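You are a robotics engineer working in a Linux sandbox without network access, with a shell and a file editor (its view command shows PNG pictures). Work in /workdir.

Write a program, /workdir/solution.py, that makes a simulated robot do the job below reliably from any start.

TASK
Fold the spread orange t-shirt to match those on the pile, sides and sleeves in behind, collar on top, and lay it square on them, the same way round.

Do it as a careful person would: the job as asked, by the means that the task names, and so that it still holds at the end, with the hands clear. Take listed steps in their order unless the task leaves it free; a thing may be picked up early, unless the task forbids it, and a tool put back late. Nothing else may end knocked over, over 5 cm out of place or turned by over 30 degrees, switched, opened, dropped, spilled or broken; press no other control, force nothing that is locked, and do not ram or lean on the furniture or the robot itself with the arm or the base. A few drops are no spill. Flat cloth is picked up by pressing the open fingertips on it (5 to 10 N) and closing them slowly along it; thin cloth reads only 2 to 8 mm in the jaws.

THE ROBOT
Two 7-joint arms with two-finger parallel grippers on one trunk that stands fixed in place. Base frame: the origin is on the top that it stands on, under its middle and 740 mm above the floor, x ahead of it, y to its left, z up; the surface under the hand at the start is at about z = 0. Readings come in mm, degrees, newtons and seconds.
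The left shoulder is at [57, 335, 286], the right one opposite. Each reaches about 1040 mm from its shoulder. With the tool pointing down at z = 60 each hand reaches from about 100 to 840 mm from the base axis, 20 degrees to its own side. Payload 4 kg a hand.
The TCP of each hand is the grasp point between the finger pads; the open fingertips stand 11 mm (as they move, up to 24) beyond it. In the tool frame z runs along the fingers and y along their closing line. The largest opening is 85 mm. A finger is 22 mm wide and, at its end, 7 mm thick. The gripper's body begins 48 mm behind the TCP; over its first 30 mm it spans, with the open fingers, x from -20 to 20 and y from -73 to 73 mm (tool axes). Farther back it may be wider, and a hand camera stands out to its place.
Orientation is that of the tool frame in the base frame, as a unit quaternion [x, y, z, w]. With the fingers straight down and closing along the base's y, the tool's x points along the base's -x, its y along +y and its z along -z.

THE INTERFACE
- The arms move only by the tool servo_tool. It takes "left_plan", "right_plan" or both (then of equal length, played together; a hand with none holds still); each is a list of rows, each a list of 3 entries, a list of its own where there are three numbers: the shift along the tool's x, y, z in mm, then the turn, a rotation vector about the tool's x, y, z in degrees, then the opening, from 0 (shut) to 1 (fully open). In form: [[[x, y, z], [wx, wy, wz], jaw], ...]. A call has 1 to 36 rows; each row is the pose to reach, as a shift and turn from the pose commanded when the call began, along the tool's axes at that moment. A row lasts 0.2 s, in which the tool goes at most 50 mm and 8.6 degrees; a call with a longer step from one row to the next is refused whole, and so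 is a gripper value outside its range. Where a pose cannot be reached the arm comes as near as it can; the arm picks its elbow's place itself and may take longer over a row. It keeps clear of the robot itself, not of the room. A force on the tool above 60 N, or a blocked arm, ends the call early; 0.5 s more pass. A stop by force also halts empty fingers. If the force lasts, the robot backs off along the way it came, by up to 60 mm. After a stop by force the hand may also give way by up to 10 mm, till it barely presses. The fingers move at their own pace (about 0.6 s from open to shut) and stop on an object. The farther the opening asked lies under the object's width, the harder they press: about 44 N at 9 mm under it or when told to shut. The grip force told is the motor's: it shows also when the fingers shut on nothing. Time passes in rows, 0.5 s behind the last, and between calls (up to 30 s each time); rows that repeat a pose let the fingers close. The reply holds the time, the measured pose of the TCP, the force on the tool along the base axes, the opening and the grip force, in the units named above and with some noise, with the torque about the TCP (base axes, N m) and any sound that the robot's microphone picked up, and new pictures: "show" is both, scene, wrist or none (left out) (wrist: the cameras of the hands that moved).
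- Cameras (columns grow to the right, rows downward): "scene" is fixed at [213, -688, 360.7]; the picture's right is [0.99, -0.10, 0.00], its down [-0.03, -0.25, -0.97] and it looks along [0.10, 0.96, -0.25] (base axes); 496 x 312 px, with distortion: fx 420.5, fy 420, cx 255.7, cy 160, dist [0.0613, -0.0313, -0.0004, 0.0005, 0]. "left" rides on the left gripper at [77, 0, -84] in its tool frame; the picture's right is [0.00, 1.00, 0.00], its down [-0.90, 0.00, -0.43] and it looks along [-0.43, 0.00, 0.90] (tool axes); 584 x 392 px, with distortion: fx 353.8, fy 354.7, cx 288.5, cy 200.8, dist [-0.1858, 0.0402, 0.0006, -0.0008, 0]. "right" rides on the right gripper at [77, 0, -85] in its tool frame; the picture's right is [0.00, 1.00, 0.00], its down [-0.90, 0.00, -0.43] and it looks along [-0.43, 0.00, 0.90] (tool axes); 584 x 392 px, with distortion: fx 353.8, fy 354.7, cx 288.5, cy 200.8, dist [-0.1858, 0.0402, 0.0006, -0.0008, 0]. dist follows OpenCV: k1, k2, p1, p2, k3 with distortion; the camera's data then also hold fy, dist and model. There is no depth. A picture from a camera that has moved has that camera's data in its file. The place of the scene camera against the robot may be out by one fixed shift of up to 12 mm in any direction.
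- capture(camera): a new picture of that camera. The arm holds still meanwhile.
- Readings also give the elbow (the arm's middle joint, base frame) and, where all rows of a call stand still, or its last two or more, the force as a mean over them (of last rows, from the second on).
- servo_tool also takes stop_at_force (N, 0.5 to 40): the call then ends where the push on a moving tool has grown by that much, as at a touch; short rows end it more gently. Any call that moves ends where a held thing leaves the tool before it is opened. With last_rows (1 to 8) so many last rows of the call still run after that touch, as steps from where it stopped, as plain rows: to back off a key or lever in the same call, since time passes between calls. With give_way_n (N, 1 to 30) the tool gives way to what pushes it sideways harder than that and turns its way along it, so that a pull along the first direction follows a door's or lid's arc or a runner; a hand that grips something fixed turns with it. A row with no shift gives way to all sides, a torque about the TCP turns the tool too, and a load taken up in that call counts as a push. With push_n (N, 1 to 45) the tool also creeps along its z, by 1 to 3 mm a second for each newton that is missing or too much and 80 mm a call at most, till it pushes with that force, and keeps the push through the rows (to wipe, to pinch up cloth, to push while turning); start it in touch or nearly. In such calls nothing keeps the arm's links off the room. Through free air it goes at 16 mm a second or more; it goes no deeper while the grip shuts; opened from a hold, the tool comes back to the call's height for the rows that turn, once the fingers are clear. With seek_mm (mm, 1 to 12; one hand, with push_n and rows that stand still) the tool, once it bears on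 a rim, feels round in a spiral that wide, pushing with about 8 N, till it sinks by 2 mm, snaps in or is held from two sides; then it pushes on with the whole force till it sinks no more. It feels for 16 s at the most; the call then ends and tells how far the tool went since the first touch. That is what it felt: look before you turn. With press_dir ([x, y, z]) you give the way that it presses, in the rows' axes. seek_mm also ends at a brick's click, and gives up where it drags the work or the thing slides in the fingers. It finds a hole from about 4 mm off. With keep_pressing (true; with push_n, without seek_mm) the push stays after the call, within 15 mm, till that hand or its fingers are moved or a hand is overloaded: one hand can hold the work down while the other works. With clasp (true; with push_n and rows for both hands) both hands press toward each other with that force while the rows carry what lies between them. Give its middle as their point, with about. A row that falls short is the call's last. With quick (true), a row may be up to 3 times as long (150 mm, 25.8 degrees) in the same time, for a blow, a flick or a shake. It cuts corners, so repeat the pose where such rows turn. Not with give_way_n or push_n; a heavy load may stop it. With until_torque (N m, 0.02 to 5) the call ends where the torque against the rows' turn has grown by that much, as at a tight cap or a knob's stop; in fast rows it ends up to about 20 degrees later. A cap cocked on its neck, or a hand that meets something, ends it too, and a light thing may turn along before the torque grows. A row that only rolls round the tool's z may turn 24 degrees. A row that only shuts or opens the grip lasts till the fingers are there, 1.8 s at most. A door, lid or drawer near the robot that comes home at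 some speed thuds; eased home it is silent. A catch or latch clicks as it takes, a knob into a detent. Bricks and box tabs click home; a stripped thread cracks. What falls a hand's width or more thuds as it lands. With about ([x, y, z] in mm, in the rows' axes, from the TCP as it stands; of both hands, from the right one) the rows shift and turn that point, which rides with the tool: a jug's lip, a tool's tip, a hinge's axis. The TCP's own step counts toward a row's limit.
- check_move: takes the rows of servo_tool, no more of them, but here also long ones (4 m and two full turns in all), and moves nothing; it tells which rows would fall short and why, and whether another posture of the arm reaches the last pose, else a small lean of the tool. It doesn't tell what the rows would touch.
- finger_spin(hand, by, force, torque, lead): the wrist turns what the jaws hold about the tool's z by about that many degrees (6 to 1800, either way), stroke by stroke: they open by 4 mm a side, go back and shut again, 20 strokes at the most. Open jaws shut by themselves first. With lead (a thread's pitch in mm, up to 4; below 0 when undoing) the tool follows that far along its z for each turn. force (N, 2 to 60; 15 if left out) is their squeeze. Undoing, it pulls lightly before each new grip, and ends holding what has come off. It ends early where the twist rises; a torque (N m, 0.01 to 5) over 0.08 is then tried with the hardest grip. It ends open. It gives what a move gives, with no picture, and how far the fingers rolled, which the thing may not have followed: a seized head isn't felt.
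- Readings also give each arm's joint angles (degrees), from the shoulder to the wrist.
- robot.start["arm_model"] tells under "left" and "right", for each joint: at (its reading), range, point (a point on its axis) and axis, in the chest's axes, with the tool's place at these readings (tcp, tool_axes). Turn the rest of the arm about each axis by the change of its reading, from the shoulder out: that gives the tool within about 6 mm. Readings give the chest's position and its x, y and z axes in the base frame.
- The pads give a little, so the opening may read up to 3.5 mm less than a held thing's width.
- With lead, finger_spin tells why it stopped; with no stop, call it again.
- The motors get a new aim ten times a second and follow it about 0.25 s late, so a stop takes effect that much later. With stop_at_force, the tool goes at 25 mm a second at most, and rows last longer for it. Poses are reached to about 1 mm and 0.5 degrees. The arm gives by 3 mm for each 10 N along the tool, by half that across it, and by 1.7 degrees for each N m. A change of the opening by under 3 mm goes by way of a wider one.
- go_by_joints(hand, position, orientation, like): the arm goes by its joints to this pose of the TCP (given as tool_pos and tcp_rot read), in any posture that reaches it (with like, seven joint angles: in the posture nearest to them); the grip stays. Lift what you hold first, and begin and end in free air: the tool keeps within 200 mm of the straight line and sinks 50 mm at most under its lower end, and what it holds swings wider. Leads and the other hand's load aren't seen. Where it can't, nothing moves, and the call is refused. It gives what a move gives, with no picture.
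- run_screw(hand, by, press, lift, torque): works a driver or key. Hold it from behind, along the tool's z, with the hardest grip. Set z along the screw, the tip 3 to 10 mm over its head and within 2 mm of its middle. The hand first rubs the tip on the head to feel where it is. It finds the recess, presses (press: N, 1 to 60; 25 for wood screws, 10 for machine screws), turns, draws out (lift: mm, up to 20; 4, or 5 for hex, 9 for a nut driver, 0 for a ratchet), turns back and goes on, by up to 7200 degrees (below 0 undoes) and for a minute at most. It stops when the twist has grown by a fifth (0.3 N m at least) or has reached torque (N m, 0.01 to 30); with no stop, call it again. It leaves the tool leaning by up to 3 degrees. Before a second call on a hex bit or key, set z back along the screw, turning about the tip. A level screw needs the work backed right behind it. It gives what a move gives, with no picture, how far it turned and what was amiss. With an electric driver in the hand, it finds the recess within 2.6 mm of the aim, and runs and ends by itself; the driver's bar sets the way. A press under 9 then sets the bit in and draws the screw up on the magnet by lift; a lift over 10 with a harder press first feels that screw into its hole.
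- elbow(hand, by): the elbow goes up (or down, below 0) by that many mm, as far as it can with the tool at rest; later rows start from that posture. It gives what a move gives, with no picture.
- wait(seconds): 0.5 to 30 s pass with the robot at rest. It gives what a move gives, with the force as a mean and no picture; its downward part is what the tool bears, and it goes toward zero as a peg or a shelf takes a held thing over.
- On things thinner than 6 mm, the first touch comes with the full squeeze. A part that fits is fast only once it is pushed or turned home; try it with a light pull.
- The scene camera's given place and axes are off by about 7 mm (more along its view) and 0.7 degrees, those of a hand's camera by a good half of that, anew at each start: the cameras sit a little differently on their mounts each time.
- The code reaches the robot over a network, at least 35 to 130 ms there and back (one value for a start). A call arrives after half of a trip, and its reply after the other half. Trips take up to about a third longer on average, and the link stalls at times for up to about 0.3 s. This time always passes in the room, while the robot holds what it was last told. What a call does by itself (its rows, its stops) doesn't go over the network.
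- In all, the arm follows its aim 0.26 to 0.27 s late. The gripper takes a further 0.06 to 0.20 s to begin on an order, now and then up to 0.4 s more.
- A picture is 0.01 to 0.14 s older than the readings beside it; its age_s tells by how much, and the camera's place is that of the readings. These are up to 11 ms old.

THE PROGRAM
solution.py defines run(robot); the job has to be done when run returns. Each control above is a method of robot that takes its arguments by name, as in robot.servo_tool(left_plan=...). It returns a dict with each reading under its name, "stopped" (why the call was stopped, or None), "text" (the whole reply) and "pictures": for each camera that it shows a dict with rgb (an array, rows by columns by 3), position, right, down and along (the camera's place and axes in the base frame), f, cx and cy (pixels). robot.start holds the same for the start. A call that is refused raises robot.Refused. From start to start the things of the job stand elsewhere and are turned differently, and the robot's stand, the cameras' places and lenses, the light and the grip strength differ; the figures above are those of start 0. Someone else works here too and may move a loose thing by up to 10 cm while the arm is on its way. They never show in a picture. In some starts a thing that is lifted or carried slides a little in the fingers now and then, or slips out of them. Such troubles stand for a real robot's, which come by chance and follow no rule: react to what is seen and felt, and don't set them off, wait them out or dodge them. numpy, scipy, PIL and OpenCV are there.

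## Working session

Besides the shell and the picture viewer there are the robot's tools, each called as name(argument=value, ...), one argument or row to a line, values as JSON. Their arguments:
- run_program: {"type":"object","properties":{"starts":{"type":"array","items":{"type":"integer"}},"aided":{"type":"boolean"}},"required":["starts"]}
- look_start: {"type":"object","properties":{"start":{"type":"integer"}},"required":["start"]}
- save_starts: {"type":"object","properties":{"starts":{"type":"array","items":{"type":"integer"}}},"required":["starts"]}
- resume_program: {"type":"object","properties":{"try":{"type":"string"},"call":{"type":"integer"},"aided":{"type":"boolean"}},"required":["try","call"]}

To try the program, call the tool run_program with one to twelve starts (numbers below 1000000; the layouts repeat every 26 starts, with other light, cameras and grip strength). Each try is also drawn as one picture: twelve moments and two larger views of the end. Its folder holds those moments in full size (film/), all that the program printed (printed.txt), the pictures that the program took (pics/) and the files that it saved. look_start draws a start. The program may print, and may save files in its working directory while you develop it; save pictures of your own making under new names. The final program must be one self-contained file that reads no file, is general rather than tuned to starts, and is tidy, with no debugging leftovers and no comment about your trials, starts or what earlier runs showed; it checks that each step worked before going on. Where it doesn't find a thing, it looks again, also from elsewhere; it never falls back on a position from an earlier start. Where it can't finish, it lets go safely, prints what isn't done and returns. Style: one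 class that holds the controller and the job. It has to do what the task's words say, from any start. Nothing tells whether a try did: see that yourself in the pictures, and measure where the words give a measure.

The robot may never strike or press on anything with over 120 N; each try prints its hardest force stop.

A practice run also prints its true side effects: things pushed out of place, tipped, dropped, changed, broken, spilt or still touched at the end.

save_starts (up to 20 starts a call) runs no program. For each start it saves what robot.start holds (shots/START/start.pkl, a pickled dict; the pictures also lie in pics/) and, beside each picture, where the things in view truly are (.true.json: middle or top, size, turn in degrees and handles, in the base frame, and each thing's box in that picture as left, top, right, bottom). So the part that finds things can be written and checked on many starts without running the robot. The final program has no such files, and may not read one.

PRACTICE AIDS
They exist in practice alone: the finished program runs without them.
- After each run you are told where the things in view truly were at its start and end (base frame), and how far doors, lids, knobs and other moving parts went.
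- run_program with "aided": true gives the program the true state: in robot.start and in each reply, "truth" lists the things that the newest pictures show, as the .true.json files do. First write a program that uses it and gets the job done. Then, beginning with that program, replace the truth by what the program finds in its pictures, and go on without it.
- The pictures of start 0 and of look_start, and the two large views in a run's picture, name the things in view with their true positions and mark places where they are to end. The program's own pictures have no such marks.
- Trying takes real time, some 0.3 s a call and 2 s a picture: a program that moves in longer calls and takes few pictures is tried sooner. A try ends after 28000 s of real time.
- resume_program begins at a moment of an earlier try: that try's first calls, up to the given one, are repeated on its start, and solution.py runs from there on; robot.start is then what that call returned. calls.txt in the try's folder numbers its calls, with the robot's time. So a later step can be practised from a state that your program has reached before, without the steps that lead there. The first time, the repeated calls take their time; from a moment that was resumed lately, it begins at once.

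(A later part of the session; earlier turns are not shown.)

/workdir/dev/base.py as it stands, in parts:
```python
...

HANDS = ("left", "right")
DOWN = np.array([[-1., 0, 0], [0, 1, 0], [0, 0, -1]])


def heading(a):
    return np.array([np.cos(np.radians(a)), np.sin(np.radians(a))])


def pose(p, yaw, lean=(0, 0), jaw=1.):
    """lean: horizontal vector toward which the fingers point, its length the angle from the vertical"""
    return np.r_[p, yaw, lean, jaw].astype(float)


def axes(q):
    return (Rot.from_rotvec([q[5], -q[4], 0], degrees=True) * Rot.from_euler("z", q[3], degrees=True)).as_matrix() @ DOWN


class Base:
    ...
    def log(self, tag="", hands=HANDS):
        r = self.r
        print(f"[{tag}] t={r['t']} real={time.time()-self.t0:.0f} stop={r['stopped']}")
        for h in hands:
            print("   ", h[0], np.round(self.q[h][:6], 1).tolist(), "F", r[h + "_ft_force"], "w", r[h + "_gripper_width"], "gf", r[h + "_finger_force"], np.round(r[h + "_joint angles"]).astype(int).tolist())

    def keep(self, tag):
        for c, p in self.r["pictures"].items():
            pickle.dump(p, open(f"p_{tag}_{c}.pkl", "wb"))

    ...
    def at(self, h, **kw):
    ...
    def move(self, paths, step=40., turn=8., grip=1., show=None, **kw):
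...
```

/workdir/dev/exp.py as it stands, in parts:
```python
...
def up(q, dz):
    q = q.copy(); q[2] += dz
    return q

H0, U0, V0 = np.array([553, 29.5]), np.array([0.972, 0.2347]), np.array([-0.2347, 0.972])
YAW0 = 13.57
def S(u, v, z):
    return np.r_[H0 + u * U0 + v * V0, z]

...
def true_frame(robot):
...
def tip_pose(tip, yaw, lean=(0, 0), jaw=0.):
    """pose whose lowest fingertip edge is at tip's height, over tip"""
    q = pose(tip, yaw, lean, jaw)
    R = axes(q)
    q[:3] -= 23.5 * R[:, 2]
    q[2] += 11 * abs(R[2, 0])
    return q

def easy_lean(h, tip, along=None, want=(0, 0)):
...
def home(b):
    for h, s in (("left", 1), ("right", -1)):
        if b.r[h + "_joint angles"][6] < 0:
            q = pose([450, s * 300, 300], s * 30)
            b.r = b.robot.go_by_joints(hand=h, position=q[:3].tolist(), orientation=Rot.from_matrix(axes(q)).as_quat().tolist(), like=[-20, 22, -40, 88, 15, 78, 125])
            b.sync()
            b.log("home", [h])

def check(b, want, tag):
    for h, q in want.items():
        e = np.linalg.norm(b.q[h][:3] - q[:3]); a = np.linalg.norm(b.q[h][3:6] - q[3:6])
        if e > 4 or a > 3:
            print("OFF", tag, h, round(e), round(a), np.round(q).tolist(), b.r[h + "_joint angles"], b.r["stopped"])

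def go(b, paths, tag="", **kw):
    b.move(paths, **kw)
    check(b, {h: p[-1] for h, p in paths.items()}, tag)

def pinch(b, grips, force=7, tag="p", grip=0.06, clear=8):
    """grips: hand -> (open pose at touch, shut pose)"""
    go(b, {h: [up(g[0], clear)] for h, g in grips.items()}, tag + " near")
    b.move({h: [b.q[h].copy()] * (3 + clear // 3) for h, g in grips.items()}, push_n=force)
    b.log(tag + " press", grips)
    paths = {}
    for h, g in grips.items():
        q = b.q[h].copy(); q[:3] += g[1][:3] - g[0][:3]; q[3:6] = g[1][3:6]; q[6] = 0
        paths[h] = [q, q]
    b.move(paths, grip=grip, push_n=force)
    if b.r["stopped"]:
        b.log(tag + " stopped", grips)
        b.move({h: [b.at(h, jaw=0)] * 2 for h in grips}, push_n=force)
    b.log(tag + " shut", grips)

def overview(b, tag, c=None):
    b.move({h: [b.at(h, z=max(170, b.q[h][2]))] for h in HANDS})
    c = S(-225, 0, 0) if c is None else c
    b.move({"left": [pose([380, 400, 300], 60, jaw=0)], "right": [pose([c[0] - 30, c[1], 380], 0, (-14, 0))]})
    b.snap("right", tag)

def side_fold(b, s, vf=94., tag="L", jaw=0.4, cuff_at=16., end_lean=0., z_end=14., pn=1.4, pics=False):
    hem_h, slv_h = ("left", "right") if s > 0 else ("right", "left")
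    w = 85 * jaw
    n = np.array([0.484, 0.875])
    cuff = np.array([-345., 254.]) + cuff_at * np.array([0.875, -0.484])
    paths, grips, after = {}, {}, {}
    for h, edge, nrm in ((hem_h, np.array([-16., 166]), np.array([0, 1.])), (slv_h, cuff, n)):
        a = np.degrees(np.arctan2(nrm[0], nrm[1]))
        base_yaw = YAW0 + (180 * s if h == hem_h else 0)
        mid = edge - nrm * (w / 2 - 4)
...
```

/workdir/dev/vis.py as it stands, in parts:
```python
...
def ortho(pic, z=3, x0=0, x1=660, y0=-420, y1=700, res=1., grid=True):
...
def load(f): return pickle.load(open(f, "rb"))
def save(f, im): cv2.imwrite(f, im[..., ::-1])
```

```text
OFF L end right 4 0 [196.0, -35.0, 33.0, 43.0, -24.0, 26.0, 0.0] [-5.0, 59.9, -54.4, 132.4, 45.2, 14.3, 144.4] None
[L end] t=15.8 real=174 stop=None
    l [484.4, 119.5, 30.5, 194.1, -8.4, 33.9] F [-0.3, 0.6, -0.5] w 0.2 gf 0.0 [40, 61, 1, 71, 20, 78, -62]
    r [195.3, -37.3, 30.2, 42.5, -24.1, 25.7] F [0.8, -0.5, -0.4] w 1.3 gf 6.1 [-5, 60, -54, 132, 45, 14, 144]
OFF R above right 180 0 [531.0, -68.0, 64.0, -166.0, -0.0, -0.0, 0.0] [6.8, 41.1, -44.9, 69.6, 28.2, 80.1, -35.0] None
OFF R above left 182 1 [240.0, -223.0, 64.0, 43.0, 0.0, 0.0, 0.0] [92.8, 42.6, 47.4, 65.4, -30.1, 83.8, 86.1] None
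[R press] t=37.5 real=282 stop=None
    r [530.8, -65.7, 25.9, -166.3, -0.0, 0.3] F [-0.3, -0.5, 8.1] w 23.8 gf 0.3 [9, 56, -36, 85, 38, 51, -44]
    l [239.6, -223.7, 26.2, 42.6, -0.2, -0.2] F [-0.5, 1.6, 8.3] w 24.1 gf 0.5 [92, 58, 40, 77, -40, 59, 92]
[R shut] t=39.3 real=342 stop=None
    r [529.3, -56.0, 26.0, -166.3, 0.1, -0.1] F [0.7, -1.3, 8.3] w 1.9 gf 12.3 [11, 56, -35, 84, 38, 52, -44]
    l [233.5, -217.4, 26.4, 42.6, 0.4, -0.2] F [1.7, -1.3, 7.0] w 1.9 gf 6.3 [93, 58, 40, 79, -39, 57, 92]
OFF R end right 5 0 [501.0, 52.0, 37.0, -166.0, 8.0, -34.0, 0.0] [47.9, 73.2, -20.4, 42.8, 42.9, 94.3, -52.9] None
OFF R end left 4 0 [180.0, 52.0, 40.0, -15.0, -26.0, -26.0, 0.0] [-1.0, 52.8, -43.5, 135.5, -13.0, 11.0, 176.1] None
[R end] t=44.3 real=467 stop=None
    l [178.5, 54.3, 37.0, -15.0, -26.2, -25.9] F [0.7, -0.2, 1.0] w 1.2 gf 3.4 [-1, 53, -44, 136, -13, 11, 176]
    r [499.9, 52.2, 32.3, -166.4, 7.7, -34.0] F [-0.1, -0.5, -0.1] w 1.6 gf 11.6 [48, 73, -20, 43, 43, 94, -53]
real 511.80609941482544

start 10: the program ran to its end; ended at 50 s after 21 calls; force stops 0; side effects: none; picture: runs/007_start10/film.png
truly, at the start (base frame, mm): orange t-shirt middle [269.0, 36.0, 2.0]; marker pack middle [470.0, -325.0, 10.0], turned -180.0 degrees; mini eraser middle [320.0, -325.0, 10.0], turned 176.0 degrees; folded orange t-shirt middle [236.0, 510.0, 31.0], turned 77.0 degrees; brown mailer right inner wall middle [445.0, -421.0, 2.0], turned to 0.0 degrees (shut 90.0, open 0.0); folded orange t-shirt middle [240.0, 520.0, 10.0], turned 74.0 degrees; brown mailer right wall top middle [445.0, -455.0, 2.0], turned to 0.0 degrees (shut 90.0, open 0.0)
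truly, at the end (base frame, mm): orange t-shirt middle [271.0, 32.0, 7.0]; folded orange t-shirt middle [236.0, 510.0, 31.0], turned 77.0 degrees; folded orange t-shirt middle [240.0, 520.0, 10.0], turned 74.0 degrees
truly, parts that move: brown mailer right inner wall turns from 90 (shut) to 0 (open) degrees: 0 at the start, 0 to 0 on the way, 0 at the end; brown mailer right wall top turns from 90 (shut) to 0 (open) degrees: 0 at the start, 0 to 0 on the way, 0 at the end; brown mailer right lid wing turns from 90 (shut) to 0 (open) degrees: 0 at the start, 0 to 0 on the way, 0 at the end; brown mailer right back ear turns from 90 (shut) to 0 (open) degrees: 0 at the start, 0 to 0 on the way, 0 at the end; brown mailer right outer wall turns from 90 (shut) to 0 (open) degrees: 0 at the start, 0 to 0 on the way, 0 at the end; brown mailer right front ear turns from 90 (shut) to 0 (open) degrees: -0 at the start, -0 to -0 on the way, -0 at the end
10 {'jaw': 0.4, 'cuff_at': 16, 'end_lean': 35}
[L press] t=10.1 real=42 stop=None
    l [480.4, 195.4, 24.8, 181.1, 0.5, -0.1] F [-0.7, -0.8, 7.9] w 34.9 gf 1.3 [4, 43, -21, 107, 26, 34, -42]
    r [162.5, 268.4, 27.1, -27.7, -15.7, 8.6] F [0.3, -1.7, 7.3] w 34.9 gf 0.7 [58, 58, -26, 75, 6, 46, 77]
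[L shut] t=12.3 real=129 stop=None
    l [481.3, 181.2, 26.2, 181.1, -0.1, 0.5] F [-1.0, 1.2, 9.0] w 4.0 gf 22.0 [6, 44, -21, 105, 26, 36, -44]
    r [154.5, 256.2, 28.2, -27.9, -15.8, 8.5] F [1.2, 1.6, 7.1] w 3.4 gf 30.8 [58, 57, -26, 78, 6, 44, 76]
[L end] t=16.9 real=396 stop=None
    l [482.0, 85.4, 30.3, 181.3, -0.4, 34.0] F [-0.3, -0.8, -0.2] w 3.4 gf 21.8 [41, 60, -8, 72, 30, 77, -62]
    r [164.8, -2.7, 31.2, 30.0, -22.5, 25.9] F [0.2, 0.2, 0.4] w 3.1 gf 31.1 [9, 54, -46, 135, 36, 3, 134]
[R press] t=33.5 real=487 stop=None
    r [488.5, -109.4, 25.0, -178.7, 0.3, 0.5] F [-2.1, -0.3, 7.3] w 34.6 gf 0.7 [21, 45, -9, 99, 10, 36, -34]
    l [171.9, -201.3, 26.0, 30.2, -6.7, -4.1] F [-0.9, 1.5, 7.0] w 34.8 gf 1.1 [49, 59, -46, 87, 42, 50, 44]
[R shut] t=35.7 real=521 stop=None
    r [488.6, -95.3, 26.3, -178.5, 0.1, -0.5] F [0.1, -1.8, 6.0] w 3.1 gf 12.8 [24, 45, -8, 97, 10, 38, -36]
    l [163.4, -189.0, 27.0, 30.3, -6.5, -4.6] F [1.0, -1.6, 5.9] w 2.6 gf 4.6 [49, 57, -46, 91, 43, 47, 42]
OFF R end right 4 0 [486.0, -4.0, 38.0, -179.0, 0.0, -34.0, 0.0] [51.2, 66.5, 4.7, 54.6, 17.3, 85.6, -52.7] None
[R end] t=40.3 real=580 stop=None
    l [166.7, 70.2, 37.1, -27.7, -28.4, -21.8] F [-0.2, -0.1, 0.5] w 2.2 gf 4.1 [-13, 71, -69, 135, 63, 32, 109]
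    r [484.8, -4.3, 33.6, -178.9, -0.3, -33.8] F [-0.5, -0.4, 0.8] w 3.1 gf 12.1 [51, 66, 5, 55, 17, 86, -53]
real 611.6459603309631

start 11: the program ran to its end; ended at 49 s after 21 calls; force stops 0; side effects: none; picture: runs/007_start11/film.png
truly, at the start (base frame, mm): orange t-shirt middle [307.0, -64.0, 2.0]; folded orange t-shirt middle [291.0, 332.0, 31.0], turned 102.0 degrees; marker pack middle [470.0, -425.0, 10.0], turned -180.0 degrees; folded orange t-shirt middle [289.0, 334.0, 10.0], turned 99.0 degrees; mini eraser middle [320.0, -425.0, 10.0], turned 176.0 degrees; brown mailer right inner wall middle [445.0, -521.0, 2.0], turned to 0.0 degrees (shut 90.0, open 0.0); brown mailer right wall top middle [445.0, -555.0, 2.0], turned to 0.0 degrees (shut 90.0, open 0.0); magnet pack middle [215.0, -425.0, 9.0], turned -177.0 degrees
truly, at the end (base frame, mm): orange t-shirt middle [306.0, -59.0, 7.0]; folded orange t-shirt middle [291.0, 332.0, 31.0], turned 102.0 degrees; folded orange t-shirt middle [289.0, 334.0, 10.0], turned 99.0 degrees
truly, parts that move: brown mailer right inner wall turns from 90 (shut) to 0 (open) degrees: 0 at the start, 0 to 0 on the way, 0 at the end; brown mailer right wall top turns from 90 (shut) to 0 (open) degrees: 0 at the start, 0 to 0 on the way, 0 at the end; brown mailer right back ear turns from 90 (shut) to 0 (open) degrees: 0 at the start, 0 to 0 on the way, 0 at the end; brown mailer right outer wall turns from 90 (shut) to 0 (open) degrees: 0 at the start, 0 to 0 on the way, 0 at the end; brown mailer right front ear turns from 90 (shut) to 0 (open) degrees: -0 at the start, -0 to -0 on the way, -0 at the end
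11 {'jaw': 0.28, 'cuff_at': 45, 'end_lean': 35}
[L press] t=9.3 real=41 stop=None
    l [505.9, 113.8, 25.8, 185.7, 0.5, -0.1] F [-0.8, 0.4, 8.2] w 24.0 gf 0.4 [27, 45, 2, 96, -2, 38, -30]
    r [208.6, 155.4, 26.0, -23.5, 0.3, 0.2] F [1.2, -1.3, 7.2] w 24.3 gf 0.2 [49, 55, -42, 93, 45, 50, 48]
[L shut] t=11.3 real=91 stop=None
    l [507.7, 104.7, 26.3, 185.6, 0.1, 0.2] F [-0.2, 1.7, 6.8] w 2.0 gf 1.3 [28, 46, 2, 95, -2, 40, -30]
    r [204.4, 147.2, 26.4, -23.5, 0.0, 0.1] F [0.7, 0.9, 7.7] w 3.5 gf 9.1 [49, 54, -42, 94, 45, 50, 47]
OFF L end left 6 0 [518.0, -8.0, 34.0, 186.0, -4.0, 34.0, 0.0] [50.6, 74.6, 14.4, 37.0, 7.1, 96.1, -49.6] None
OFF L end right 4 1 [234.0, -102.0, 34.0, 34.0, -22.0, 28.0, 0.0] [-27.2, 72.2, -69.3, 133.2, 63.2, 33.4, 130.4] None
[L end] t=16.1 real=215 stop=None
    l [516.1, -7.1, 28.2, 185.3, -4.4, 34.0] F [-0.6, 0.6, -0.1] w 0.0 gf 29.5 [51, 75, 14, 37, 7, 96, -50]
    r [234.8, -104.8, 30.6, 34.3, -22.2, 27.5] F [0.4, 0.4, 0.1] w 3.2 gf 8.8 [-27, 72, -69, 133, 63, 33, 130]
OFF R above left 5 0 [252.0, -294.0, 65.0, 34.0, -3.0, -2.0, 0.0] [55.9, 65.4, -42.7, 53.7, 36.8, 70.4, 55.6] None
[R press] t=33.6 real=314 stop=None
    r [538.7, -199.5, 25.9, -174.6, 0.2, 0.5] F [0.3, -0.6, 7.3] w 24.3 gf 0.7 [-4, 50, -30, 95, 34, 44, -37]
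    l [253.1, -293.9, 26.2, 34.7, -3.5, -2.2] F [0.0, 1.0, 6.8] w 24.4 gf 0.7 [56, 68, -42, 56, 38, 66, 55]
[R shut] t=35.4 real=354 stop=None
    r [537.9, -190.2, 26.3, -174.6, 0.1, -0.3] F [-0.6, -1.7, 8.0] w 2.5 gf 5.8 [-2, 50, -30, 95, 34, 44, -38]
    l [246.8, -286.7, 26.6, 34.3, -3.4, -2.5] F [0.6, -1.3, 6.9] w 4.4 gf 11.4 [55, 67, -41, 59, 38, 64, 54]
OFF R end right 4 1 [524.0, -77.0, 38.0, -174.0, 4.0, -34.0, 0.0] [36.6, 62.5, -15.2, 67.5, 39.6, 79.6, -58.1] None
OFF R end left 5 0 [227.0, -39.0, 37.0, -23.0, -14.0, -32.0, 0.0] [14.9, 48.8, -35.5, 130.7, 71.3, -8.2, 94.2] None
[R end] t=40.0 real=511 stop=None
    l [227.8, -36.6, 33.1, -23.7, -14.3, -31.7] F [-0.5, 0.9, 0.0] w 4.4 gf 10.5 [15, 49, -36, 131, 71, -8, 94]
    r [522.1, -77.9, 33.9, -174.0, 4.0, -33.8] F [1.0, 0.7, -0.4] w 2.5 gf 6.0 [37, 62, -15, 68, 40, 80, -58]
real 543.912971496582
```

```bash
cd /workdir; cat > tmp/orth.py <<'E'
import sys; sys.path.insert(0,'dev')
from vis import *
import os
# usage: orth.py out cols z x0 x1 y0 y1 res files
out=sys.argv[1]; cols=int(sys.argv[2]); z,x0,x1,y0,y1,res=map(float,sys.argv[3:9]); ims=[]
for f in sys.argv[9:]:
    if not os.path.exists(f): continue
    im=ortho(load(f),z,x0,x1,y0,y1,res,grid=False)
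    for x in range(int(np.ceil(x0/100))*100,int(x1),100):
        for y in range(int(np.ceil(y0/100))*100,int(y1),100): cv2.circle(im,(int((y-y0)/res),int((x-x0)/res)),1,(0,255,255),-1)
    cv2.putText(im,f.replace('runs/','').replace('.pkl',''),(3,12),0,0.42,(0,255,0)); ims.append(im)
while len(ims)%cols: ims.append(np.zeros_like(ims[0]))
save(out,np.vstack([np.hstack(ims[i:i+cols]) for i in range(0,len(ims),cols)]))
E
python3 tmp/orth.py tmp/g.png 4 5 50 610 -250 250 1.1 runs/007_start{2,4,6,8,10,9,11,0}/p_top2_right.pkl
```

```text
(no output)
```

View /workdir/tmp/g.png

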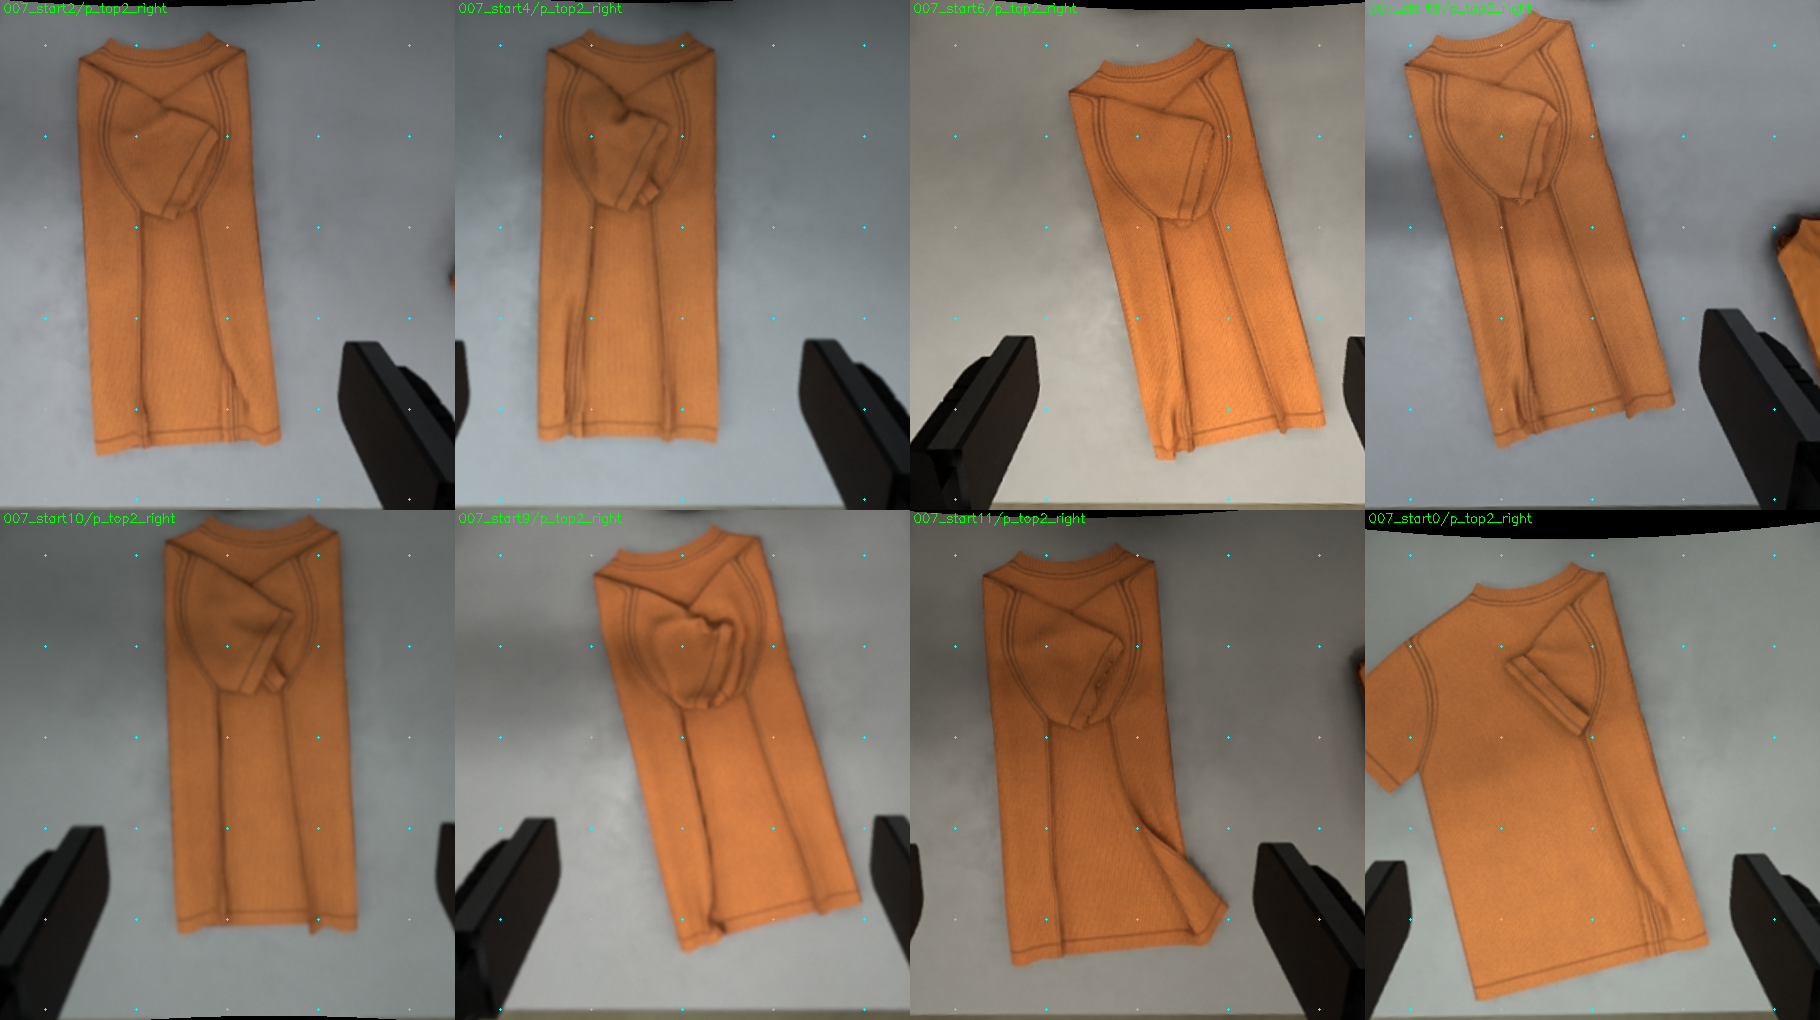

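save_starts(
  starts=[27,53,79,105,131,157,183,209,235,261,287],
)

```text
shots/27: start.pkl, pics/000_scene.true.json, pics/000_right.true.json, pics/000_left.true.json
shots/53: start.pkl, pics/000_scene.true.json, pics/000_right.true.json, pics/000_left.true.json
shots/79: start.pkl, pics/000_scene.true.json, pics/000_right.true.json, pics/000_left.true.json
shots/105: start.pkl, pics/000_scene.true.json, pics/000_right.true.json, pics/000_left.true.json
shots/131: start.pkl, pics/000_scene.true.json, pics/000_right.true.json, pics/000_left.true.json
shots/157: start.pkl, pics/000_scene.true.json, pics/000_right.true.json, pics/000_left.true.json
shots/183: start.pkl, pics/000_scene.true.json, pics/000_right.true.json, pics/000_left.true.json
shots/209: start.pkl, pics/000_scene.true.json, pics/000_right.true.json, pics/000_left.true.json
shots/235: start.pkl, pics/000_scene.true.json, pics/000_right.true.json, pics/000_left.true.json
shots/261: start.pkl, pics/000_scene.true.json, pics/000_right.true.json, pics/000_left.true.json
shots/287: start.pkl, pics/000_scene.true.json, pics/000_right.true.json, pics/000_left.true.json
```

```bash
cd /workdir; python3 -c "
import pickle
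for s in [1,27, 53, 79, 105, 131, 157, 183, 209, 235, 261, 287]:
    d=pickle.load(open(f'shots/{s}/start.pkl','rb'))
    print(s,d['left_tool_pos'],d['pictures']['scene']['position'],d['pictures']['left']['f'])
"; cat runs/007_start0/calls.txt | tr '\n' ';'
```

```text
1 [511.4, 183.7, 248.5] [ 255.2 -739.6  364.4] 353.8
27 [499.1, 215.3, 249.6] [ 999.6 -135.4  376.6] 353.8
53 [441.8, 126.2, 307.8] [956.1 142.5 364.8] 353.8
79 [506.3, 197.2, 242.5] [ 992.7 -266.1  310.1] 353.8
105 [439.5, 133.8, 261.8] [963.7  73.8 372.7] 353.8
131 [447.5, 105.2, 286.9] [ 965.4 -132.2  346.2] 353.8
157 [425.9, 173.7, 312.0] [927.1  24.1 437. ] 353.8
183 [520.4, 156.0, 240.2] [1001.6  124.   317. ] 353.8
209 [446.4, 110.4, 255.5] [ 896.8 -286.6  456.7] 353.8
235 [447.3, 106.6, 282.9] [942.3 212.8 288.3] 353.8
261 [443.7, 120.9, 239.8] [256.1 615.7 410.7] 353.8
287 [515.9, 170.5, 233.5] [1000.  -151.7  422.7] 353.8
1 5.4 s servo_tool;2 7.8 s servo_tool;3 8.7 s servo_tool;4 10.6 s servo_tool;5 12.8 s servo_tool;6 17.5 s servo_tool;7 19.6 s servo_tool;8 20.7 s servo_tool;9 24.7 s servo_tool;10 24.9 s capture;11 31.1 s servo_tool;12 33.0 s servo_tool;13 36.2 s servo_tool;14 37.9 s servo_tool;15 40.2 s servo_tool;16 45.2 s servo_tool;17 47.3 s servo_tool;18 48.2 s servo_tool;19 52.9 s servo_tool;20 54.3 s servo_tool;21 54.4 s capture;
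```

```bash
cd /workdir; python3 - <<'E'
s=open('dev/base.py').read()
s=s.replace('HANDS = ("left", "right")','''HANDS = ("left", "right")
_LOG = open("log.txt", "a")
def print(*a):
    _LOG.write(" ".join(str(x) for x in a) + "\\n"); _LOG.flush()''')
open('dev/base.py','w').write(s)
s=open('dev/exp.py').read()
s=s[:s.index('def check(')]
s+='''
def check(b, want, tag):
    bad = False
    for h, q in want.items():
        e = np.linalg.norm(b.q[h][:3] - q[:3]); a = np.linalg.norm(b.q[h][3:6] - q[3:6])
        if e > 8 or a > 4:
            print("OFF", tag, h, round(e), round(a), np.round(q).tolist(), b.r[h + "_joint angles"], b.r["stopped"])
            bad = True
    if bad:
        print([l for l in b.r["text"].split("\\n") if not l.startswith(("left_", "right_", "chest"))])
    return bad

def go(b, paths, tag="", **kw):
    b.move(paths, **kw)
    for _ in range(2):
        if not check(b, {h: p[-1] for h, p in paths.items()}, tag):
            break
        b.move({h: p[-1:] for h, p in paths.items()}, **kw)

def pinch(b, grips, force=7, tag="p", grip=0.06, clear=8):
    """grips: hand -> (open pose at touch, shut pose)"""
    go(b, {h: [up(g[0], clear)] for h, g in grips.items()}, tag + " near")
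    b.move({h: [b.q[h].copy()] * (3 + clear // 3) for h, g in grips.items()}, push_n=force)
    b.log(tag + " press", grips)
    paths = {}
    for h, g in grips.items():
        q = b.q[h].copy(); q[:3] += g[1][:3] - g[0][:3]; q[3:6] = g[1][3:6]; q[6] = 0.13
        paths[h] = [q]
    b.move(paths, grip=grip, push_n=force)
    b.log(tag + " closing", grips)
    b.move({h: [b.at(h, jaw=0)] for h in grips})
    b.log(tag + " shut", grips)

def overview(b, tag):
    b.move({h: [b.at(h, z=max(150, b.q[h][2]))] for h in HANDS})
    go(b, {"left": [pose([480, 170, 360], 180)], "right": [pose([480, -170, 360], -180)]}, tag, show="both", step=48)
    b.keep(tag)

def let_go(b, hands=HANDS, jaw=0.25):
    after = {}
    for h in hands:
        e = b.at(h, jaw=jaw)
        e2 = e.copy(); e2[:3] -= 30 * axes(e)[:, 2]
        after[h] = [e, e2, up(e2, 60)]
    b.move(after, step=25, grip=0.12)

def side_fold(b, s, vf=94., tag="L", jaw=0.42, cuff_at=40., z_end=16., pn=1.4):
    hem_h, slv_h = ("left", "right") if s > 0 else ("right", "left")
    w = 85 * jaw
    n = np.array([0.484, 0.875])
    cuff = np.array([-345., 254.]) + cuff_at * np.array([0.875, -0.484])
    paths, grips = {}, {}
    for h, edge, nrm, end_lean, give in ((hem_h, np.array([-16., 166]), np.array([0, 1.]), 28, -2), (slv_h, cuff, n, 15, 10)):
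        a = np.degrees(np.arctan2(nrm[0], nrm[1]))
        base_yaw = YAW0 + (180 if h == "left" else -180)
        mid = edge - nrm * (w / 2 - 4)
        held = edge - nrm * (w - 4 - 1.5)
        yaw0, yaw1 = base_yaw - s * a, base_yaw + s * a
        lean = easy_lean(h, S(mid[0], s * mid[1], 2), heading(yaw0))
        grips[h] = (tip_pose(S(mid[0], s * mid[1], 1), yaw0, lean, jaw), tip_pose(S(*((held + 4 * nrm) * [1, s]), 1), yaw0, lean, 0))
        r = held[1] - vf
        vt = vf - r + give
        back = -nrm[0] * U0 + s * nrm[1] * V0
        path = []
        for t in np.linspace(0, 1, 13)[1:]:
            c = np.cos(np.pi * t)
            v = held[1] + (vt - held[1]) * (1 - c) / 2
            z = max(2 + (z_end - 2) * t, 0.97 * r * (1 - abs(c) ** pn) ** (1 / pn))
            tip = S(held[0], s * v, z)
            path.append(tip_pose(tip, yaw0 + (yaw1 - yaw0) * t, easy_lean(h, tip, want=lean * (1 - t) + end_lean * t * back), 0))
        paths[h] = path
    go(b, {h: [up(g[0], 120), up(g[0], 40)] for h, g in grips.items()}, tag + " above")
    pinch(b, grips, tag=tag)
    go(b, paths, tag + " end", step=30)
    b.log(tag + " end")
    let_go(b, jaw=0.2)

def ang(d):
    return np.degrees(np.arctan2(d[1], d[0]))

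def grip_at(h, edge, normal, yaw, jaw=0.6, outside=4., tilt=0., pitch=(0, 0), z=1.):
    """edge: point on the cloth's edge; normal: outward unit vector"""
    w = 85 * jaw
    lean = -tilt * normal + np.asarray(pitch)
    mid = edge - normal * (w / 2 - outside)
    held = edge - normal * (w - outside - 5.5)
    return (tip_pose(np.r_[mid, z], yaw, lean, jaw), tip_pose(np.r_[held, z], yaw, lean, 0)), held

def lift_path(h, held, d, L, yaw, yaw1, lean=(0, 0), extra=25., n=7, z0=0.):
    path = []
    for t in np.linspace(0, 1, n + 1)[1:]:
        c = 1 - t
        tip = np.r_[held + d * L * t, z0 + 4 + (L + extra * t) * (1 - c ** 1.3) ** (1 / 1.3)]
        path.append(tip_pose(tip, yaw + (yaw1 - yaw) * t, easy_lean(h, tip, want=np.asarray(lean) * (1 - t)), 0))
    return path

def lay_path(h, end, e, L, yaw, yaw1, z_end=20., z0=0., end_lean=25., n=8, drag=20., lean=(0, 0)):
    path = []
    for t in np.linspace(0, 1, n + 1):
        tip = np.r_[end - e * (L + drag) * (1 - t), z0 + z_end + (L + 5 - z_end) * (1 - t ** 1.3) ** (1 / 1.3)]
        path.append(tip_pose(tip, yaw + (yaw1 - yaw) * t, easy_lean(h, tip, want=np.asarray(lean) - e * end_lean * t), 0))
    return path

def S2(u, v):
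    return S(u, v, 0)[:2]

SIDE = {"left": 1, "right": -1}

def hem_fold(b, diag, drag=110.):
    global H0
    grips, helds, yaws, leans = {}, {}, {}, {}
    for h, s in SIDE.items():
        if diag:
            nrm = (U0 + s * V0) / np.sqrt(2)
            yaws[h] = (YAW0 + s * 135, YAW0 + s * 225)
            leans[h] = heading(yaws[h][0]) * -14
            grips[h], helds[h] = grip_at(h, S2(-2, s * 92), nrm, yaws[h][0], 0.55, 0, pitch=leans[h])
        else:
            yaws[h] = (YAW0 + s * 90, YAW0 + s * 90)
            leans[h] = -s * V0 * 22
            grips[h], helds[h] = grip_at(h, S2(0, s * 70), U0, yaws[h][0], 0.45, 4, pitch=leans[h])
    go(b, {h: [up(g[0], 120), up(g[0], 40)] for h, g in grips.items()}, "H above")
    pinch(b, grips, tag="H")
    paths = {}
    for h, s in SIDE.items():
        uh, vh = (helds[h] - H0) @ U0, (helds[h] - H0) @ V0
        r = uh + 222
        path = [tip_pose(S(uh + drag * t, vh, 4 + 20 * t), yaws[h][0], leans[h], 0) for t in (0.33, 0.66, 1)]
        for t in np.linspace(0, 1, 15)[1:]:
            c = np.cos(np.pi * t)
            z = max(24, 0.9 * r * (1 - abs(c) ** 1.4) ** (1 / 1.4))
            tip = S(drag + uh - (2 * r - 12) * (1 - c) / 2, vh, z)
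            want = leans[h] * (1 - t) + t * (U0 * 20 if diag else leans[h])
            path.append(tip_pose(tip, yaws[h][0] + (yaws[h][1] - yaws[h][0]) * t, easy_lean(h, tip, want=want), 0))
        paths[h] = path
    go(b, {h: p[:10] for h, p in paths.items()}, "H mid", step=40, show="scene")
    b.keep("Hmid")
    go(b, {h: p[10:] for h, p in paths.items()}, "H end", step=40)
    b.log("H end")
    let_go(b)
    H0 = H0 + drag * U0
'''
open('dev/exp.py','w').write(s)
E
cat > dev/e5.py <<'E'

KEYS = [-739.6, -135.4, 142.5, -266.1, 73.8, -132.2, 24.1, 124.0, -286.6, 212.8, 615.7, -151.7]

def spin(b, poses, centre, by, force):
    go(b, {h: [up(q, 120), up(q, 28)] for h, q in poses.items()}, "spin above")
    b.move({h: [b.q[h].copy()] * 9 for h in poses}, push_n=force)
    b.log("spin press")
    for part in range(2):
        paths = {}
        for h in poses:
            q0, paths[h] = b.q[h].copy(), []
            for a in np.linspace(0, by / 2, int(abs(by) / 14) + 1)[1:]:
                M = np.array([heading(a), heading(a + 90)]).T
                q = q0.copy(); q[:2] = centre + M @ (q0[:2] - centre); q[3] += a; q[4:6] = M @ q0[4:6]
                paths[h].append(q)
        b.move(paths, push_n=force, show="scene")
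        b.keep(f"spin{part}"); b.log("spin")

def carry(b, grips, helds, d, L, yaws, ends, e, tag, z0=0., clear=20, force=8, lean={}):
    go(b, {h: [up(g[0], 120), up(g[0], 45)] for h, g in grips.items()}, tag + " above")
    pinch(b, grips, tag=tag, clear=clear, force=force)
    b.r = b.robot.servo_tool(**{h + "_plan": [[[0, 0, 0], [0, 0, 0], 0]] for h in grips}, show="both"); b.keep(tag + "grip")
    go(b, {h: lift_path(h, helds[h], d, L, yaws[h][0], yaws[h][1], grips[h][0][4:6], extra=25 + z0) for h in grips}, tag + " lift", step=30, show="both")
    b.keep(tag + "hang"); b.log("hang")
    lays = {h: lay_path(h, ends[h], e, L, yaws[h][2], yaws[h][3], z0=z0) for h in grips}
    go(b, {h: [up(p[0], 20)] for h, p in lays.items()}, tag + " over", step=25, show="scene")
    b.keep(tag + "over")
    go(b, lays, tag + " lay", step=30, show="both")
    b.keep(tag + "laid"); b.log("laid")
    let_go(b, list(grips), 0.4)

def shoulder_grips(jaw, outside, tilt=0.):
    grips, helds = {}, {}
    for h, s in SIDE.items():
        nrm = (-U0 + s * V0) / np.sqrt(2)
        grips[h], helds[h] = grip_at(h, S2(-426, s * 91), nrm, YAW0 + s * 225, jaw, outside, tilt)
    return grips, helds

def run(robot):
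    global H0
    b = Base(robot)
    k = int(np.argmin(np.abs(np.array(KEYS) - robot.start["pictures"]["scene"]["position"][1])))
    print("variant", k)
    true_frame(robot)
    home(b)
    go(b, {"left": [pose([480, 170, 360], 180)], "right": [pose([480, -170, 360], -180)]}, "top0", show="wrist", step=48)
    b.keep("top0")
    go(b, {"right": [pose([250, -50, 200], -180)], "left": [pose([540, 170, 200], 180)]})
    side_fold(b, 1, tag="L")
    overview(b, "top1")
    go(b, {"left": [pose([250, 50, 200], 180)], "right": [pose([540, -170, 200], -180)]})
    side_fold(b, -1, tag="R", z_end=20)
    overview(b, "top2")
    if k in (2, 3):
        grips, helds = shoulder_grips(0.55, 0)
        go(b, {h: [up(g[0], 120), up(g[0], 45)] for h, g in grips.items()}, "S above")
        pinch(b, grips, tag="S", clear=11)
        if k == 3:
            paths = {}
            for h, s in SIDE.items():
                uh, vh = (helds[h] - H0) @ U0, (helds[h] - H0) @ V0
                r = -215 - uh
                paths[h] = []
                for t in np.linspace(0, 1, 15)[1:]:
                    c = np.cos(np.pi * t)
                    tip = S(uh + (2 * r - 12) * (1 - c) / 2, vh, max(24 * t, 0.95 * r * (1 - abs(c) ** 1.4) ** (1 / 1.4)))
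                    paths[h].append(tip_pose(tip, YAW0 + s * (225 - 90 * t), easy_lean(h, tip, want=t * (-25 * U0 - s * 14 * V0)), 0))
            go(b, {h: p[:7] for h, p in paths.items()}, "mid", show="both"); b.keep("Smid")
            go(b, {h: p[7:] for h, p in paths.items()}, "end")
            let_go(b)
        else:
            L = 400
            go(b, {h: lift_path(h, helds[h], U0 * 0.7, L, s * 225, s * 225, n=10) for h, s in SIDE.items()}, "lift", show="both"); b.keep("Shang")
            c = (b.q["left"][:2] + b.q["right"][:2]) / 2
            paths = {}
            for h, s in SIDE.items():
                paths[h] = []
                for t in np.linspace(0, 1, 9)[1:]:
                    paths[h].append(pose(np.r_[c + t * (np.array([400, -40]) - c) + s * 60 * heading(90 - 90 * t), 440], s * 225 - (135 * t if s > 0 else 45 * t), heading(90 - 90 * t) * -s * 15 * t, 0))
            go(b, paths, "turn", step=20, show="scene"); b.keep("Sturn")
            paths = {}
            for h, s in SIDE.items():
                paths[h] = [tip_pose([400 + s * 60, y, z], b.q[h][3], (-s * 15, 0), 0) for y, z in ((-20, 390), (60, 320), (130, 250), (170, 195), (150, 185), (90, 150), (30, 90), (-10, 25))]
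            go(b, {h: p[:4] for h, p in paths.items()}, "drape", step=25, show="scene"); b.keep("Sdrape")
            go(b, {h: p[4:] for h, p in paths.items()}, "drape", step=25)
            let_go(b)
            b.move({"left": [b.at("left", d=[60, 100, 50])], "right": [b.at("right", d=[-30, -100, 50])]})
        overview(b, "top4")
        return
    if k == 10:
        c = S2(-225, 0)
        spin(b, {"left": pose(S(-50, 0, 12), 180), "right": pose(S(-390, 0, 12), -180)}, c, 80, 4)
        overview(b, "top4")
        return
    hem_fold(b, k % 2)
    overview(b, "top3")
    c = S2(-330, 0)
    if k in (0, 9):
        spin(b, {"left": pose(np.r_[c, 12], 45)}, c, 180, 4 if k == 0 else 10)
    if k == 1:
        spin(b, {"left": pose(np.r_[c + 60 * U0, 12], 0, -24 * U0), "right": pose(np.r_[c - 60 * U0, 12], -180, 24 * U0)}, c, 170, 4)
        b.move({h: [b.at(h, dz=100)] for h in HANDS})
        b.move({"left": [b.at("left", d=[0, 150, 0])], "right": [b.at("right", d=[0, -150, 0])]})
    if k in (4, 11):
        grips, helds = {}, {}
        for h, u, yaw, p in (("right", -395, 0, 0), ("left", -255, 180, -12)):
            grips[h], helds[h] = grip_at(h, S2(u, 93), V0, yaw, 0.6 if k == 4 else 0.75, 4 if k == 4 else -8, 7 if k == 4 else 0, pitch=p * U0)
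        go(b, {"left": [pose([520, 100, 200], 180)], "right": [pose([280, -120, 200], 0)]})
        carry(b, grips, helds, -V0, 150, {"left": [180] * 4, "right": [0] * 4}, {h: helds[h] - 60 * V0 for h in HANDS}, -V0, "P")
        b.move({"left": [b.at("left", d=[60, 150, 50])], "right": [b.at("right", d=[0, -100, 50])]})
    if k == 5:
        grips, helds = {}, {}
        for h, s in SIDE.items():
            nrm = (U0 + s * V0) / np.sqrt(2)
            grips[h], helds[h] = grip_at(h, S2(-224, s * 92), nrm, s * 135, 0.65, 0, 6, pitch=heading(s * 135) * -14)
        carry(b, grips, helds, -U0, 190, {h: [s * 135, s * 180, s * 180, s * 225] for h, s in SIDE.items()}, {h: helds[h] - 130 * U0 for h in HANDS}, -U0, "F")
    if k == 6:
        g, held = grip_at("left", S2(-222, 0), U0, 90, 0.6, 4, 7)
        carry(b, {"left": g}, {"left": held}, -U0, 185, {"left": [90, 90, 270, 270]}, {"left": held + 40 * V0}, U0, "O")
    if k in (7, 8):
        grips, helds = shoulder_grips(0.7 if k == 7 else 0.85, 2 if k == 7 else -10, 6 if k == 7 else 0)
        carry(b, grips, helds, U0, 175, {h: [s * 225, s * 180, s * 180, s * 180] for h, s in SIDE.items()}, {h: helds[h] + 250 * U0 for h in HANDS}, U0, "C")
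    overview(b, "top4")
    print("real", time.time() - b.t0)
E
cat > dev/fake.py <<'E'
"""kinematics-free stand-in, only to catch programming errors"""
import sys, pickle, numpy as np, json, os, copy
from scipy.spatial.transform import Rotation as Rot
class Fake:
    class Refused(Exception): pass
    def __init__(s, n):
        s.start = pickle.load(open(f'/workdir/shots/{n}/start.pkl', 'rb'))
        s.start['truth'] = [t for c in ('scene','left','right') for t in json.load(open(f'/workdir/shots/{n}/pics/000_{c}.true.json'))['things']]
        s.r = dict(s.start); s.rows = 0
    def servo_tool(s, show=None, **kw):
        s.r = dict(s.r); s.r['pictures'] = {}
        ls = {len(kw[k]) for k in kw if k.endswith('_plan')}; assert len(ls) == 1 and 1 <= max(ls) <= 36, ls
        s.r['t'] = round(s.r['t'] + 0.2 * max(ls) + 0.6, 1)
        for h in ('left', 'right'):
            if h + '_plan' in kw:
                p0 = np.zeros(3); r0 = Rot.identity()
                for p, w, j in kw[h + '_plan']:
                    r = Rot.from_rotvec(w, degrees=True)
                    assert np.linalg.norm(p - p0) <= 50 and np.degrees((r0.inv() * r).magnitude()) <= 8.6 and 0 <= j <= 1
                    p0, r0 = np.array(p), r
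                R = Rot.from_quat(s.r[h + '_tcp_rot'])
                s.r[h + '_tool_pos'] = (s.r[h + '_tool_pos'] + R.apply(p0)).tolist(); s.r[h + '_tcp_rot'] = (R * r0).as_quat().tolist()
                s.r[h + '_gripper_width'] = max(3., 85 * j)
        return s.r
    def capture(s, camera): return s.start
    def go_by_joints(s, hand, position, orientation, like=None):
        s.r = dict(s.r); s.r[hand + '_tool_pos'] = position; s.r[hand + '_tcp_rot'] = orientation
        return s.r
if __name__ == '__main__':
    os.makedirs('/tmp/fake', exist_ok=True); os.chdir('/tmp/fake')
    for n in sys.argv[1:]:
        g = {}; exec(compile(open('/workdir/solution.py').read(), 'solution.py', 'exec'), g)
        f = Fake(int(n)); g['run'](f); print(n, f.r['t'], end='; ')
E
cat dev/base.py dev/exp.py dev/e5.py > solution.py; python3 dev/fake.py 1 27 53 79 105 131 157 183 209 235 261 287
```

```text
1 80.0; 27 85.8; 53 75.2; 79 62.4; 105 97.8; 131 86.8; 157 93.2; 183 85.4; 209 87.4; 235 78.2; 261 56.0; 287 96.6; 
```

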